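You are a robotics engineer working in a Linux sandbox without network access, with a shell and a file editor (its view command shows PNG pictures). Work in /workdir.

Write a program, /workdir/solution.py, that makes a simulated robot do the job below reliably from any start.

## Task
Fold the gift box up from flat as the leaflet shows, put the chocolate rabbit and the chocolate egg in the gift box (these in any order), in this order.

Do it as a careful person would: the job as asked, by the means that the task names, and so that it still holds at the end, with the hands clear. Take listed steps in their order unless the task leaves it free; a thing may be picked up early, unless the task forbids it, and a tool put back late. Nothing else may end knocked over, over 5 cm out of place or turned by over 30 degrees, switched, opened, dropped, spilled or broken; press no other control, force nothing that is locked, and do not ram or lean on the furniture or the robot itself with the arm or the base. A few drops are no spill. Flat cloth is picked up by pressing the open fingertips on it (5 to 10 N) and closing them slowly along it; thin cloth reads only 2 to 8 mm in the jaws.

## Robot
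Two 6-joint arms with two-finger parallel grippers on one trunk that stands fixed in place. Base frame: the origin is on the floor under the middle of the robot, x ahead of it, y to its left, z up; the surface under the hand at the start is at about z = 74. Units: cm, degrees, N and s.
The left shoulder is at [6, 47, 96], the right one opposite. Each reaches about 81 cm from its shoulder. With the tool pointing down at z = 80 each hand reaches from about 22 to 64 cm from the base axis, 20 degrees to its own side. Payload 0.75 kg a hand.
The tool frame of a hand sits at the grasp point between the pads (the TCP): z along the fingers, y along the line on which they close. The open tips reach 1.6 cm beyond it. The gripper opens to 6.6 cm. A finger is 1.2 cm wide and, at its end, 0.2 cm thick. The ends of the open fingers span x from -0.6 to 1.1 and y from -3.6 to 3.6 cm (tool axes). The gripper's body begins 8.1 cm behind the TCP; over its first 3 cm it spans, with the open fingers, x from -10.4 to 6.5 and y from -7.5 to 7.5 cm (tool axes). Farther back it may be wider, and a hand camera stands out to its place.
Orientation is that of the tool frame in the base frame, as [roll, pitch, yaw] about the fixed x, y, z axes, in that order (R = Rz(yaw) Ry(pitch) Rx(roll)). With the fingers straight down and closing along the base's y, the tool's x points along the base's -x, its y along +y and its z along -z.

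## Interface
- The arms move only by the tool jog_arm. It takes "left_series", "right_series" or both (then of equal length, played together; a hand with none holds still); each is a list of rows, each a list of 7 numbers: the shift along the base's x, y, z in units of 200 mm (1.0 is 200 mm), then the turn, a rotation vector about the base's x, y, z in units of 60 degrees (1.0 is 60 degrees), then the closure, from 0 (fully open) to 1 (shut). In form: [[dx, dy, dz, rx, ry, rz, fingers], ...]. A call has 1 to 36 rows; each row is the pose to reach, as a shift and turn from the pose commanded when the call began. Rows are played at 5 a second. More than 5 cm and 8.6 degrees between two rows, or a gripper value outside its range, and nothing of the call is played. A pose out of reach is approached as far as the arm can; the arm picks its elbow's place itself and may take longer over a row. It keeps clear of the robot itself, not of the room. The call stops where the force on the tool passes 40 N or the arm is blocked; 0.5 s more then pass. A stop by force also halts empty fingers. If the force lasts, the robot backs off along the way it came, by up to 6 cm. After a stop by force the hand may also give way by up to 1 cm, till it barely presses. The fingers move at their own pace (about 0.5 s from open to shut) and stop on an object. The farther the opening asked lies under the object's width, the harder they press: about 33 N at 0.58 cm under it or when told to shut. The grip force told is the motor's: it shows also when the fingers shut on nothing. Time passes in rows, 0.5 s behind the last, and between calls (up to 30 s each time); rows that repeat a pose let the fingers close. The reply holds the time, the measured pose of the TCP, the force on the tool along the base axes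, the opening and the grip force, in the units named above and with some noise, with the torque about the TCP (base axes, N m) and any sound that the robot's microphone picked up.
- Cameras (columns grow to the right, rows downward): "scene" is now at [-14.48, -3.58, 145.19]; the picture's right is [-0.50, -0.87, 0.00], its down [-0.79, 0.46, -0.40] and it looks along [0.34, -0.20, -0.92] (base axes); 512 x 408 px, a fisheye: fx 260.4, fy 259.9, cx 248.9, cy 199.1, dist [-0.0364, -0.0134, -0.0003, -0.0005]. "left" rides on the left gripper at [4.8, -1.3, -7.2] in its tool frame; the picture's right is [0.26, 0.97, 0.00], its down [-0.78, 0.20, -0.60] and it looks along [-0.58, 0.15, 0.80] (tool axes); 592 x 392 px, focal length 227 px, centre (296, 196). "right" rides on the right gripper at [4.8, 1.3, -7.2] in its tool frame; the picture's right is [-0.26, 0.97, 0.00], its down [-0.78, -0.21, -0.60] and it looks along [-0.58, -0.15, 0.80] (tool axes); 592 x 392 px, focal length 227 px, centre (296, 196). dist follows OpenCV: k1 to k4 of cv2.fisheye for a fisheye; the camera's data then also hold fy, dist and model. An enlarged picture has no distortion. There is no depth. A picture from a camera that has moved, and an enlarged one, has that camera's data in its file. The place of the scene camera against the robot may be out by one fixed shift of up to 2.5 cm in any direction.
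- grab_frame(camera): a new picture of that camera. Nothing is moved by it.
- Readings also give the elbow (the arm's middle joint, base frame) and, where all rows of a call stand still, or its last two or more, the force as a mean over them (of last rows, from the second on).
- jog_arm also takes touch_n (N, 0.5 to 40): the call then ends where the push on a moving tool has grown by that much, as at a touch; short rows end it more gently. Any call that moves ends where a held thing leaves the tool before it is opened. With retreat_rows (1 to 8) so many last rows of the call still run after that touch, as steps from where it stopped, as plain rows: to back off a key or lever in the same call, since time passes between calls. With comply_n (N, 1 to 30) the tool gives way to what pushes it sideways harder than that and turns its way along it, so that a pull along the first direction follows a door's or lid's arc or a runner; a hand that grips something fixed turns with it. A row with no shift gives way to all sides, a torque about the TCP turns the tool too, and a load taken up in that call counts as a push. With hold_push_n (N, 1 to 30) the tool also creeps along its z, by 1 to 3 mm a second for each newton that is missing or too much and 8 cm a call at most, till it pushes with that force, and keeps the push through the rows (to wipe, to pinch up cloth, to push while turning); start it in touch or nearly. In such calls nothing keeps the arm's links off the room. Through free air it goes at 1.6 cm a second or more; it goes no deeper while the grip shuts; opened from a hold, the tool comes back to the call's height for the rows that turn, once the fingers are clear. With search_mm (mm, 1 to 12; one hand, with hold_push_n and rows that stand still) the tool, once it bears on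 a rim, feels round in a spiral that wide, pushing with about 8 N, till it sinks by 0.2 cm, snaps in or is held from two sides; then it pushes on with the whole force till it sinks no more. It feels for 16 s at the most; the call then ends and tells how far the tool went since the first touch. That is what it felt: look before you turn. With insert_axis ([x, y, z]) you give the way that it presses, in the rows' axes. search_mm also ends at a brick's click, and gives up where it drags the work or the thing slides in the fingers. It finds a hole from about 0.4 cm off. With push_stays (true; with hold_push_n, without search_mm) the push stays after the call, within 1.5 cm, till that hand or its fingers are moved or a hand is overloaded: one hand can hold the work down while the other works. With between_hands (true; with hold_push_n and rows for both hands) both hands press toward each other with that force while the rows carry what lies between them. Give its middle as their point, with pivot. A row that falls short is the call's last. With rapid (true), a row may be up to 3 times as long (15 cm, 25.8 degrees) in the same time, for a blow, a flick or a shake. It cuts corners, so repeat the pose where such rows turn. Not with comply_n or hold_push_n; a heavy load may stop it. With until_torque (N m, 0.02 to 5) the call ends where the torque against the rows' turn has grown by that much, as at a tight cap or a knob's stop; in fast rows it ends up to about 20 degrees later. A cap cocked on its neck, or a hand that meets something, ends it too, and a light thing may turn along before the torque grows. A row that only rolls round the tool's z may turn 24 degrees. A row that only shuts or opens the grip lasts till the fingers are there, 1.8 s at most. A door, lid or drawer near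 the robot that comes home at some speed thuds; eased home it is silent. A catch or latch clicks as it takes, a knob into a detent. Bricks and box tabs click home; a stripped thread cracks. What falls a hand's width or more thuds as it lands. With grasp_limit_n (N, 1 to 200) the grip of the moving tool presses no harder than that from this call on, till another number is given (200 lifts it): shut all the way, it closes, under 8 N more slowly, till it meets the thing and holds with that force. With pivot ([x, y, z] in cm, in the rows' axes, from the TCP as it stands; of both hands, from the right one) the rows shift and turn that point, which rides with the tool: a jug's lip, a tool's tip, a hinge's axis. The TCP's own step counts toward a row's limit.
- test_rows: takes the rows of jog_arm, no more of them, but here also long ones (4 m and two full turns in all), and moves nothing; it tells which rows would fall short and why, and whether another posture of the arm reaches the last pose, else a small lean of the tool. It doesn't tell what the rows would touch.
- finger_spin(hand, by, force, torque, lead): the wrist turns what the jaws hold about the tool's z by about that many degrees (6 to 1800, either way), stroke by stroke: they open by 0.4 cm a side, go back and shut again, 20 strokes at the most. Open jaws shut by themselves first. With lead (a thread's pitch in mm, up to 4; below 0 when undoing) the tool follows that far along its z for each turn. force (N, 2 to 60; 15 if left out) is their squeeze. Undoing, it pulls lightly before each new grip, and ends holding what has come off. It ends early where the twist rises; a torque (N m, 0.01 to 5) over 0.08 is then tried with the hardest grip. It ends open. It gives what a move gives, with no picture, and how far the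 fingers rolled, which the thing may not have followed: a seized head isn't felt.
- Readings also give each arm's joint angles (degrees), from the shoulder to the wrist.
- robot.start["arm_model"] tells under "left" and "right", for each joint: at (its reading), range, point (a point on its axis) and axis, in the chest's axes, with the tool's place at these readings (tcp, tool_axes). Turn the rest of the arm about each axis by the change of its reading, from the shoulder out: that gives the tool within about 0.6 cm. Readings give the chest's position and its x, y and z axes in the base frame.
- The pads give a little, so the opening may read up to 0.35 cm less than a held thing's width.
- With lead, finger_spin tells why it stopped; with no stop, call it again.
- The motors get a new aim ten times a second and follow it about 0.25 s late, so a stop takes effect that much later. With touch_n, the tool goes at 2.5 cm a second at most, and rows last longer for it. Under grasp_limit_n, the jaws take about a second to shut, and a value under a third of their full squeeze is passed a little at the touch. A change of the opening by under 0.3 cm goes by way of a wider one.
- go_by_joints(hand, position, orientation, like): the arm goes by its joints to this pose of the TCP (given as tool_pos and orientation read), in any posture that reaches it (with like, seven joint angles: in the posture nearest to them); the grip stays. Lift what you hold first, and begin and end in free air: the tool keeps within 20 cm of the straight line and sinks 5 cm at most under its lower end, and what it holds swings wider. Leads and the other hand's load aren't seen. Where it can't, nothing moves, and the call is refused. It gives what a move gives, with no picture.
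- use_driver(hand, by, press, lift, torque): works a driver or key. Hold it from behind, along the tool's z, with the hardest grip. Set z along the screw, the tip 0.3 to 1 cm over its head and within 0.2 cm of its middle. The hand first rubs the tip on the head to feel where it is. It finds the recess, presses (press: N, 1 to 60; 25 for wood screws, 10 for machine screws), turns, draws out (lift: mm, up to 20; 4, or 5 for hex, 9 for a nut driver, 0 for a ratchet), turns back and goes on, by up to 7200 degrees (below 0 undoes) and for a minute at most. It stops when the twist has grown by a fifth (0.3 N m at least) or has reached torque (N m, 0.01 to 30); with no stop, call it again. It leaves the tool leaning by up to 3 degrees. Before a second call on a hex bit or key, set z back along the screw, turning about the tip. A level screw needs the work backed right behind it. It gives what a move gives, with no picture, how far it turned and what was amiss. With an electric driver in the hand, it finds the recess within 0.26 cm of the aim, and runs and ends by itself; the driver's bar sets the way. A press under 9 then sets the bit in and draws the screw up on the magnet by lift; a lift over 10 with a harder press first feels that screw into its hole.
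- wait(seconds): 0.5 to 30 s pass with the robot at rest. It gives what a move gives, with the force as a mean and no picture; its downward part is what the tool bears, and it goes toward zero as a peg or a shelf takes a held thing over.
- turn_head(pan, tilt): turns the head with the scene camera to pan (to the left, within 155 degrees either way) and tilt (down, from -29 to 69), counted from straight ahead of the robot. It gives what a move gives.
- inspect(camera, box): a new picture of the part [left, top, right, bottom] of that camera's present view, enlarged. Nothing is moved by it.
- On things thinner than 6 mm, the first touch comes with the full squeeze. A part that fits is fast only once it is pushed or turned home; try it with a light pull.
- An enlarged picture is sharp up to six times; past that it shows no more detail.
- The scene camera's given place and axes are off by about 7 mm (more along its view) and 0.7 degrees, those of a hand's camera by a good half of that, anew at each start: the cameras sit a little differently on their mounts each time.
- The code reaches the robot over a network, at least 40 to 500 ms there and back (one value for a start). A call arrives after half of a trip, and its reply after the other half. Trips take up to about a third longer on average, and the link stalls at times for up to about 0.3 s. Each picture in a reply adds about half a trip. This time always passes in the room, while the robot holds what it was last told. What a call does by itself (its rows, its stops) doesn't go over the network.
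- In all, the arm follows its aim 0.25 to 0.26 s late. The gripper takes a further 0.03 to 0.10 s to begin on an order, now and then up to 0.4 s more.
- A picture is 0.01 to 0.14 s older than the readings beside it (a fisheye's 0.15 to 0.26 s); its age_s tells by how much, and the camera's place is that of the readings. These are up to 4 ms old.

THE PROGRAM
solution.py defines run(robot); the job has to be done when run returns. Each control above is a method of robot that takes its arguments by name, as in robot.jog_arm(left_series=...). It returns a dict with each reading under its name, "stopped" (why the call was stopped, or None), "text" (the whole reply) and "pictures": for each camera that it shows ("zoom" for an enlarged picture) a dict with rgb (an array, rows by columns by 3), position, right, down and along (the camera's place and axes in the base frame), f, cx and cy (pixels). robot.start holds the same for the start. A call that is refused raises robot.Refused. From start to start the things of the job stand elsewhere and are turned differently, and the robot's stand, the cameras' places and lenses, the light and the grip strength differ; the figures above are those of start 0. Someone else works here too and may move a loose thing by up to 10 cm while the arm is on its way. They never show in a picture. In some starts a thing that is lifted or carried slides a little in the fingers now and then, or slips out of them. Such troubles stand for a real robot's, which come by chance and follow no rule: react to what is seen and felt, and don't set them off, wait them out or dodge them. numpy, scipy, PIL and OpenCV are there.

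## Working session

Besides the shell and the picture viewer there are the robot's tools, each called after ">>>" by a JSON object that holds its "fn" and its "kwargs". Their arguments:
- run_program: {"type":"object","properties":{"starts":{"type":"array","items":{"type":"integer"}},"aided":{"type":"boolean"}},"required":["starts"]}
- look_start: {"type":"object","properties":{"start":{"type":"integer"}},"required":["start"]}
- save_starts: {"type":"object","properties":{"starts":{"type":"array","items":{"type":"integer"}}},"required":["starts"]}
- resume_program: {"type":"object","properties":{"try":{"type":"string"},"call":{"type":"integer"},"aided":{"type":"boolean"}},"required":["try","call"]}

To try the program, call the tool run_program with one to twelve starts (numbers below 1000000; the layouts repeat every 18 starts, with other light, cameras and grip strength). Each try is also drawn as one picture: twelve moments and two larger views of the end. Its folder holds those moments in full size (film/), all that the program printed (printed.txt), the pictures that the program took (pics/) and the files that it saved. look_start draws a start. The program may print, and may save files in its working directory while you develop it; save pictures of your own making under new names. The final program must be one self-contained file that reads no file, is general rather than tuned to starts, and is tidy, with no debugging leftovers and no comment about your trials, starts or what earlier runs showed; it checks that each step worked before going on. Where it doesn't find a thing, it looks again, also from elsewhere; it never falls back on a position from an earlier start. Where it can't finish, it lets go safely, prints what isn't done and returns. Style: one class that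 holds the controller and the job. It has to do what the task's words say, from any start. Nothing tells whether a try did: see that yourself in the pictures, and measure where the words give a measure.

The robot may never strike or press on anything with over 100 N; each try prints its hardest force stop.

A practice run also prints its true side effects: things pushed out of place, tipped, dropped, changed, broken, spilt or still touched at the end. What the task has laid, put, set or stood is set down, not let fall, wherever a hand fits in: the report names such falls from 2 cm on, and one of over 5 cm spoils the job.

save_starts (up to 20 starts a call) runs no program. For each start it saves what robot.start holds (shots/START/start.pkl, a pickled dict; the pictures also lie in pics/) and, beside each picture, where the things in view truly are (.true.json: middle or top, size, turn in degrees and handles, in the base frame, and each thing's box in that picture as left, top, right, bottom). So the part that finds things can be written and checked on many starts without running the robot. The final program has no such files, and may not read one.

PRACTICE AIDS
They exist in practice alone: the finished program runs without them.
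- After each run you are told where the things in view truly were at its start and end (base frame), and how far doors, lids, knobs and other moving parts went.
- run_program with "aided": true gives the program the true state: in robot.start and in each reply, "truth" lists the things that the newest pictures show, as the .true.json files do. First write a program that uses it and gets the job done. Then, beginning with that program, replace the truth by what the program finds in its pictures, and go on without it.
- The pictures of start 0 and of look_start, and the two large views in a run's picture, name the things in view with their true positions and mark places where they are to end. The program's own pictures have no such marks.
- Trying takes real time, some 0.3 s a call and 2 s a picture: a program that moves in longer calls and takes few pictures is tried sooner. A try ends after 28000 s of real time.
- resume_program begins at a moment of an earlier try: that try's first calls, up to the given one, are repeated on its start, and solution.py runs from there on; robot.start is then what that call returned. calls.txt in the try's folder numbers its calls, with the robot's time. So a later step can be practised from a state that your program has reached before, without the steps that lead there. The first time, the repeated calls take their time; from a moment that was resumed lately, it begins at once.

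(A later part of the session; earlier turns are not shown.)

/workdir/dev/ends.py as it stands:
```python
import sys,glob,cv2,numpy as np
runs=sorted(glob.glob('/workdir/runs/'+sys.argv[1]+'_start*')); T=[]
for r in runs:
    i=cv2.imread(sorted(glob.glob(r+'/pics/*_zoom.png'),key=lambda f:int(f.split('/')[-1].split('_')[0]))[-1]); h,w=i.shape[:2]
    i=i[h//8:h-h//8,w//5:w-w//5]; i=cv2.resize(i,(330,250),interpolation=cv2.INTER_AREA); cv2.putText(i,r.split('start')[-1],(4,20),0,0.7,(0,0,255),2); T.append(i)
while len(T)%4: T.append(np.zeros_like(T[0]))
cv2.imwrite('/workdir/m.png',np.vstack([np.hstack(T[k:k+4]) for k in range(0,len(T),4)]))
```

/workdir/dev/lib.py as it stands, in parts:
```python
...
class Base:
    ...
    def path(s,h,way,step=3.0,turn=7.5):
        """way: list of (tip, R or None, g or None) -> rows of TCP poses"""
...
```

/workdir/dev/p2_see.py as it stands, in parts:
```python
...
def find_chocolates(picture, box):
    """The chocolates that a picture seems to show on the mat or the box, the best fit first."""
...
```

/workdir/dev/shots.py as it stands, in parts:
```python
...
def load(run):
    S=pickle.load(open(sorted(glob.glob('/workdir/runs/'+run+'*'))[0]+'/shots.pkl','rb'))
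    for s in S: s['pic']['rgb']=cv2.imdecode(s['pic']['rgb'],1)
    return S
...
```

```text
truly, at the start (base frame, cm): gift box middle [37.8, 1.4, 74.1], turned -105.0 degrees; chocolate rabbit middle [35.1, 25.2, 77.9], turned 94.0 degrees; gift box inside top [38.2, 1.3, 74.3], turned -105.0 degrees; chocolate egg middle [36.0, -30.3, 75.5], turned -23.0 degrees; gift box left front ear middle [32.8, 14.9, 74.1], turned to 0.0 degrees (shut 90.0, open 0.0); gift box left outer wall middle [40.9, 12.7, 74.1], turned to 0.0 degrees (shut 90.0, open 0.0); gift box left wall top middle [41.7, 15.4, 74.1], turned to 0.0 degrees (shut 90.0, open 0.0); gift box front wall middle [29.6, 3.7, 74.1], turned to 0.0 degrees (shut 90.0, open 0.0); gift box left inner wall middle [42.4, 18.0, 74.1], turned to 0.0 degrees (shut 90.0, open 0.0); gift box left back ear middle [49.0, 10.4, 74.1], turned to 0.0 degrees (shut 90.0, open 0.0); gift box back wall middle [46.1, -0.9, 74.1], turned to -0.0 degrees (shut 90.0, open 0.0); gift box right inner wall middle [33.3, -15.1, 74.1], turned to 0.0 degrees (shut 90.0, open 0.0); gift box right wall top middle [34.0, -12.6, 74.1], turned to 0.0 degrees (shut 90.0, open 0.0); gift box right outer wall middle [34.7, -9.9, 74.1], turned to 0.0 degrees (shut 90.0, open 0.0); gift box right front ear middle [26.6, -7.6, 74.1], turned to 0.0 degrees (shut 90.0, open 0.0); gift box right back ear middle [42.8, -12.1, 74.1], turned to 0.0 degrees (shut 90.0, open 0.0)
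truly, at the end (base frame, cm): gift box middle [36.2, 0.4, 74.1], turned -92.0 degrees; chocolate rabbit middle [36.7, 4.6, 78.2], turned 174.0 degrees; gift box inside top [36.6, 0.4, 74.3], turned -92.0 degrees; chocolate egg middle [36.3, -4.4, 75.8], turned -90.0 degrees; gift box left wall top middle [36.5, 9.5, 78.9], turned to 94.2 degrees (shut 90.0, open 0.0); gift box right wall top middle [36.0, -8.6, 78.9], turned to 93.9 degrees (shut 90.0, open 0.0); gift box left outer wall middle [36.5, 9.8, 76.6], turned to 89.4 degrees (shut 90.0, open 0.0); gift box left front ear middle [32.9, 9.5, 76.6], turned to 89.5 degrees (shut 90.0, open 0.0); gift box left inner wall middle [36.5, 9.1, 76.5], turned to 84.9 degrees (shut 90.0, open 0.0); gift box right outer wall middle [36.0, -8.9, 76.6], turned to 89.4 degrees (shut 90.0, open 0.0); gift box right front ear middle [32.4, -8.5, 76.6], turned to 89.5 degrees (shut 90.0, open 0.0); gift box right inner wall middle [36.0, -8.2, 76.5], turned to 85.2 degrees (shut 90.0, open 0.0)
truly, parts that move: gift box left front ear turns from 90 (shut) to 0 (open) degrees: 0 at the start, -21 to 162.7 on the way, 89.5 at the end; gift box left outer wall turns from 90 (shut) to 0 (open) degrees: 0 at the start, -0.1 to 91.1 on the way, 89.4 at the end; gift box left wall top turns from 90 (shut) to 0 (open) degrees: 0 at the start, 0 to 154.2 on the way, 94.2 at the end; gift box front wall turns from 90 (shut) to 0 (open) degrees: 0 at the start, 0 to 143.6 on the way, 86.2 at the end; gift box left inner wall turns from 90 (shut) to 0 (open) degrees: 0 at the start, -0.5 to 109.9 on the way, 84.9 at the end; gift box left back ear turns from 90 (shut) to 0 (open) degrees: 0 at the start, -63.5 to 167.3 on the way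, 89.5 at the end; gift box back wall turns from 90 (shut) to 0 (open) degrees: -0 at the start, -0 to 156.1 on the way, 89 at the end; gift box right inner wall turns from 90 (shut) to 0 (open) degrees: 0 at the start, -0.8 to 109.7 on the way, 85.2 at the end
Done: the box is folded and latched, and both chocolates are in it.

start 900006: the program ran to its end; ended at 1216 s after 620 calls; force stops 0; side effects: none; picture: runs/110_start900006/film.png
truly, at the start (base frame, cm): gift box middle [45.7, -3.2, 74.1], turned -76.0 degrees; chocolate rabbit middle [53.3, 25.8, 77.9], turned 38.0 degrees; gift box inside top [46.1, -3.1, 74.3], turned -76.0 degrees; chocolate egg middle [43.3, -30.4, 75.5], turned -151.0 degrees; gift box right front ear middle [40.3, -16.5, 74.1], turned to 0.0 degrees (shut 90.0, open 0.0); gift box right outer wall middle [48.5, -14.6, 74.1], turned to 0.0 degrees (shut 90.0, open 0.0); gift box right wall top middle [49.2, -17.2, 74.1], turned to 0.0 degrees (shut 90.0, open 0.0); gift box right inner wall middle [49.8, -19.8, 74.1], turned to 0.0 degrees (shut 90.0, open 0.0); gift box front wall middle [37.4, -5.2, 74.1], turned to 0.0 degrees (shut 90.0, open 0.0); gift box right back ear middle [56.7, -12.5, 74.1], turned to 0.0 degrees (shut 90.0, open 0.0); gift box left front ear middle [34.8, 6.2, 74.1], turned to 0.0 degrees (shut 90.0, open 0.0); gift box back wall middle [54.1, -1.1, 74.1], turned to -0.0 degrees (shut 90.0, open 0.0); gift box left wall top middle [42.3, 10.9, 74.1], turned to 0.0 degrees (shut 90.0, open 0.0); gift box left inner wall middle [41.7, 13.5, 74.1], turned to 0.0 degrees (shut 90.0, open 0.0); gift box left outer wall middle [42.9, 8.2, 74.1], turned to 0.0 degrees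 (shut 90.0, open 0.0); gift box left back ear middle [51.2, 10.2, 74.1], turned to 0.0 degrees (shut 90.0, open 0.0)
truly, at the end (base frame, cm): gift box middle [36.6, 1.6, 74.1], turned -90.0 degrees; chocolate rabbit middle [36.2, 5.7, 78.2], turned -4.0 degrees; gift box inside top [37.0, 1.6, 74.3], turned -90.0 degrees; chocolate egg middle [36.6, -2.2, 75.8], turned -90.0 degrees; gift box left wall top middle [36.7, 10.6, 78.9], turned to 92.4 degrees (shut 90.0, open 0.0); gift box left outer wall middle [36.7, 10.9, 76.6], turned to 89.4 degrees (shut 90.0, open 0.0); gift box left front ear middle [33.1, 10.6, 76.6], turned to 89.5 degrees (shut 90.0, open 0.0); gift box left inner wall middle [36.7, 10.2, 76.6], turned to 86.8 degrees (shut 90.0, open 0.0); gift box right wall top middle [36.6, -7.4, 78.9], turned to 92.4 degrees (shut 90.0, open 0.0); gift box right outer wall middle [36.5, -7.8, 76.6], turned to 89.4 degrees (shut 90.0, open 0.0); gift box right front ear middle [32.9, -7.4, 76.6], turned to 89.5 degrees (shut 90.0, open 0.0); gift box right inner wall middle [36.6, -7.1, 76.6], turned to 86.8 degrees (shut 90.0, open 0.0)
truly, parts that move: gift box right front ear turns from 90 (shut) to 0 (open) degrees: 0 at the start, -27.9 to 161 on the way, 89.5 at the end; gift box right outer wall turns from 90 (shut) to 0 (open) degrees: 0 at the start, -0.1 to 90.5 on the way, 89.4 at the end; gift box right wall top turns from 90 (shut) to 0 (open) degrees: 0 at the start, 0 to 157 on the way, 92.4 at the end; gift box right inner wall turns from 90 (shut) to 0 (open) degrees: 0 at the start, -1.9 to 111 on the way, 86.8 at the end; gift box front wall turns from 90 (shut) to 0 (open) degrees: 0 at the start, 0 to 146.6 on the way,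 86.4 at the end; gift box right back ear turns from 90 (shut) to 0 (open) degrees: 0 at the start, -35.2 to 166.6 on the way, 89.5 at the end; gift box left front ear turns from 90 (shut) to 0 (open) degrees: 0 at the start, -27.9 to 162.6 on the way, 89.5 at the end; gift box back wall turns from 90 (shut) to 0 (open) degrees: -0 at the start, -0 to 148.3 on the way, 86.5 at the end
Done: the box is folded and latched, and both chocolates are in it.

start 123457: the program ran to its end; ended at 1115 s after 628 calls; force stops 0; side effects: none; picture: runs/110_start123457/film.png
truly, at the start (base frame, cm): gift box middle [38.3, -1.2, 74.1], turned -69.0 degrees; chocolate rabbit middle [45.8, 30.7, 77.9], turned -167.0 degrees; gift box inside top [38.7, -1.0, 74.3], turned -69.0 degrees; chocolate egg middle [47.4, -25.8, 75.5], turned 107.0 degrees; gift box left wall top middle [33.2, 12.4, 74.1], turned to 0.0 degrees (shut 90.0, open 0.0); gift box left outer wall middle [34.1, 9.8, 74.1], turned to 0.0 degrees (shut 90.0, open 0.0); gift box left inner wall middle [32.2, 14.9, 74.1], turned to 0.0 degrees (shut 90.0, open 0.0); gift box left back ear middle [42.0, 12.7, 74.1], turned to 0.0 degrees (shut 90.0, open 0.0); gift box left front ear middle [26.3, 6.7, 74.1], turned to 0.0 degrees (shut 90.0, open 0.0); gift box right front ear middle [34.6, -15.1, 74.1], turned to 0.0 degrees (shut 90.0, open 0.0); gift box right inner wall middle [44.5, -17.2, 74.1], turned to 0.0 degrees (shut 90.0, open 0.0); gift box right wall top middle [43.5, -14.7, 74.1], turned to 0.0 degrees (shut 90.0, open 0.0); gift box right outer wall middle [42.5, -12.2, 74.1], turned to 0.0 degrees (shut 90.0, open 0.0); gift box back wall middle [46.3, 1.9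, 74.1], turned to 0.0 degrees (shut 90.0, open 0.0); gift box front wall middle [30.3, -4.2, 74.1], turned to 0.0 degrees (shut 90.0, open 0.0); gift box right back ear middle [50.4, -9.1, 74.1], turned to -0.0 degrees (shut 90.0, open 0.0)
truly, at the end (base frame, cm): gift box middle [36.6, 0.8, 74.1], turned -93.0 degrees; chocolate rabbit middle [36.7, 4.9, 78.2], turned 177.0 degrees; gift box inside top [37.0, 0.8, 74.3], turned -93.0 degrees; chocolate egg middle [36.1, -3.0, 75.8], turned 88.0 degrees; gift box left wall top middle [37.0, 9.8, 78.9], turned to 93.0 degrees (shut 90.0, open 0.0); gift box right wall top middle [36.2, -8.2, 78.9], turned to 94.8 degrees (shut 90.0, open 0.0); gift box left front ear middle [33.4, 10.0, 76.6], turned to 89.5 degrees (shut 90.0, open 0.0); gift box left outer wall middle [37.0, 10.2, 76.6], turned to 89.4 degrees (shut 90.0, open 0.0); gift box left inner wall middle [37.0, 9.4, 76.6], turned to 86.2 degrees (shut 90.0, open 0.0); gift box right outer wall middle [36.2, -8.5, 76.6], turned to 89.4 degrees (shut 90.0, open 0.0); gift box right front ear middle [32.6, -8.0, 76.6], turned to 89.5 degrees (shut 90.0, open 0.0); gift box right inner wall middle [36.2, -7.8, 76.5], turned to 84.3 degrees (shut 90.0, open 0.0); gift box right back ear middle [39.7, -8.4, 76.5], turned to 89.5 degrees (shut 90.0, open 0.0)
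truly, parts that move: gift box left wall top turns from 90 (shut) to 0 (open) degrees: 0 at the start, 0 to 154.3 on the way, 93 at the end; gift box left outer wall turns from 90 (shut) to 0 (open) degrees: 0 at the start, -0.1 to 90.7 on the way, 89.4 at the end; gift box left inner wall turns from 90 (shut) to 0 (open) degrees: 0 at the start, 0 to 108.5 on the way, 86.2 at the end; gift box left back ear turns from 90 (shut) to 0 (open) degrees: 0 at the start, -71.1 to 166.6 on the way, 89.5 at the end; gift box left front ear turns from 90 (shut) to 0 (open) degrees: 0 at the start, -27.3 to 163.6 on the way, 89.5 at the end; gift box right front ear turns from 90 (shut) to 0 (open) degrees: 0 at the start, -27.3 to 161.1 on the way, 89.5 at the end; gift box right inner wall turns from 90 (shut) to 0 (open) degrees: 0 at the start, -1.9 to 106.7 on the way, 84.3 at the end; gift box right wall top turns from 90 (shut) to 0 (open) degrees: 0 at the start, 0 to 157.9 on the way, 94.8 at the end
Done: the box is folded and latched, and both chocolates are in it.
```

```bash
cd /workdir; python3 dev/ends.py 110; sed -n '100,103p' runs/110_start231/calls.txt | cut -c1-200; for r in runs/110_start*; do echo $r $(grep -ciE "thud|crack" $r/calls.txt) $(grep -ci "held thing" $r/calls.txt) $(grep -ci "stop" $r/calls.txt); done; ls runs/110_start231/pics/*.png | xargs -n1 basename | awk -F_ '{printf "%s_%s ",$1,substr($2,1,1)}' | cut -c1-1500; cmp solution.py runs/110_start231/solution.py && echo same
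```

```text
100 187.2 s jog_arm
101 190.2 s jog_arm
102 191.7 s jog_arm
103 193.1 s jog_arm
runs/110_start123457 0 0 0
runs/110_start228 0 0 0
runs/110_start229 0 0 0
runs/110_start230 0 0 0
runs/110_start231 0 0 0
runs/110_start232 0 0 0
runs/110_start233 0 0 0
runs/110_start271828 0 0 0
runs/110_start314159 0 0 0
runs/110_start555559 0 0 0
runs/110_start70002 0 0 0
runs/110_start900006 0 0 0
000_l 000_r 000_s 005_s 006_z 007_z 008_z 009_z 013_l 015_l 018_l 022_z 025_r 027_r 030_r 034_z 037_z 038_z 040_z 041_z 043_z 044_z 046_z 049_l 051_l 081_z 083_z 087_z 097_z 101_l 103_l 106_l 109_z 112_r 114_r 117_r 120_z 121_z 124_z 132_z 148_z 151_z 160_z 162_z 163_z 166_z 173_z 189_z 190_z 192_z 200_z 217_z 218_z 222_z 230_z 232_z 240_z 257_z 258_z 261_z 269_z 272_z 278_z 295_z 296_z 298_z 305_z 323_z 324_z 327_z 333_z 350_z 351_z 353_z 359_z 378_z 379_z 381_z 387_z 411_z 412_z 415_z 421_z 444_z 445_z 447_z 453_z 467_z 468_z 470_z 477_z 491_z 492_z 494_z 500_z 542_z 543_z 545_z 552_z 566_z 567_z 569_z 575_z 616_z 618_z 619_z 621_r 623_r 634_z 635_z 637_r 639_r 649_z 652_z 663_z 664_z 666_z 667_z 669_l 671_l 682_z 685_z 696_z 697_z 699_z 700_z 
same
```

View /workdir/m.png

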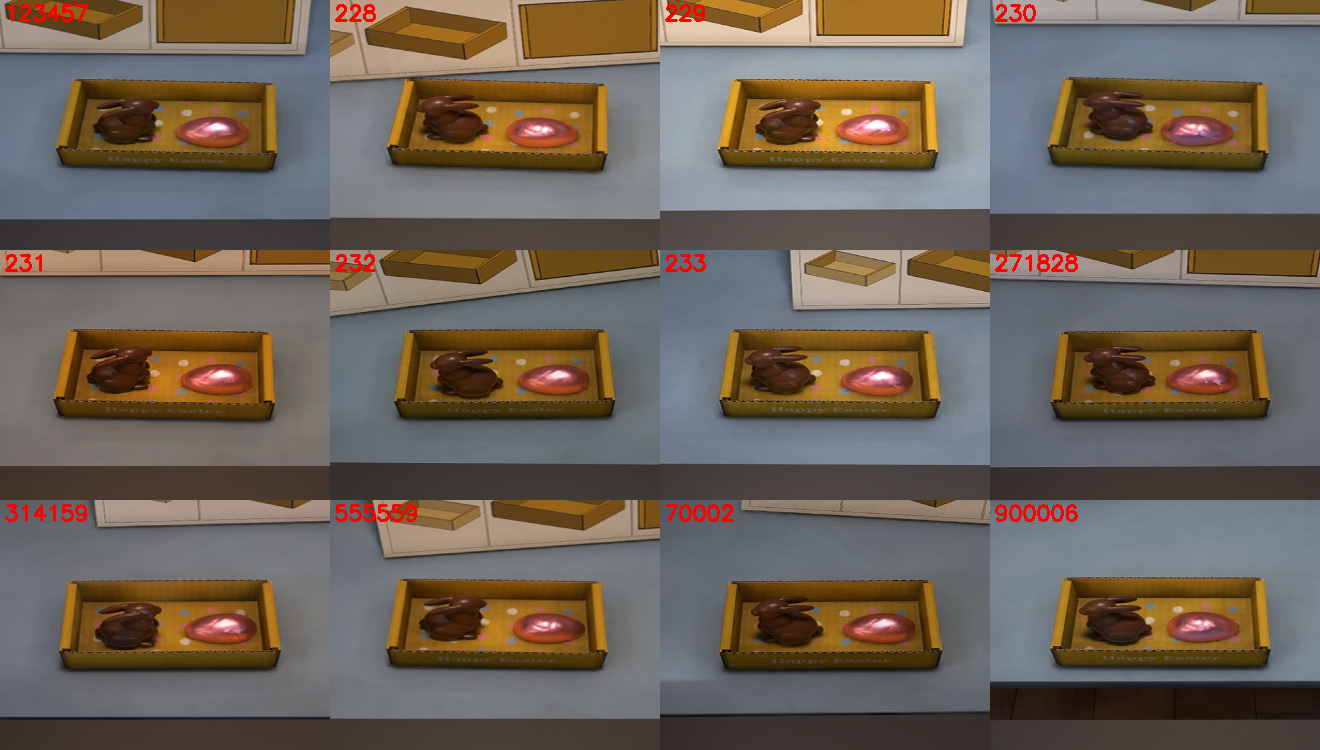

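```bash
cd /workdir; python3 - <<'E'
import cv2,json,sys,numpy as np
sys.path.insert(0,'/workdir/bak'); import final_v2 as S
P='/workdir/runs/110_start231/pics/'; T=[]
for n in ('621_right','623_right','637_right'):
    j=json.load(open(P+n+'.json')); p={k:(np.array(v) if isinstance(v,list) else v) for k,v in j.items()}; i=cv2.imread(P+n+'.png'); p['rgb']=i[...,::-1].copy()
    print(n,np.round(p['position'],1),[(t.name,np.round(t.place,1)) for t in S.find_chocolates(p,np.array([36.,1,74]))]); T.append(cv2.resize(i,None,fx=.7,fy=.7))
cv2.imwrite('m.png',np.hstack(T))
E
```

```text
621_right [ 31.7 -30.8  90. ] [('egg', array([ 31.3, -34.5]))]
623_right [ 31.1 -30.5  88.5] [('egg', array([ 31. , -40.1]))]
637_right [ 32.  -36.9  90.2] [('egg', array([ 31.3, -40.1])), ('egg', array([ 17.3, -37.6]))]
```

View /workdir/m.png

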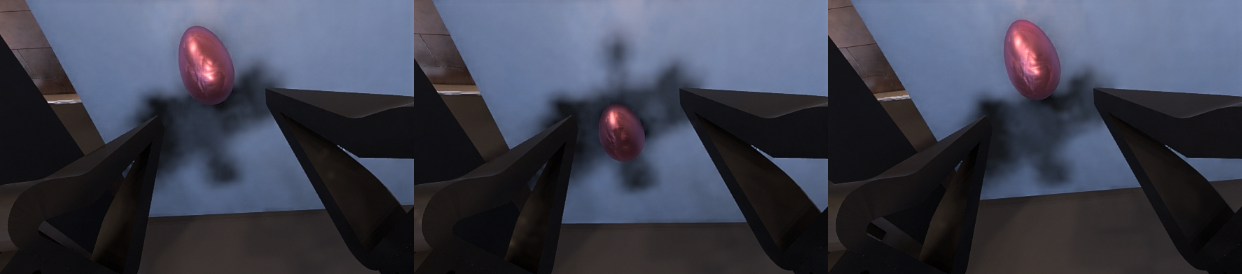

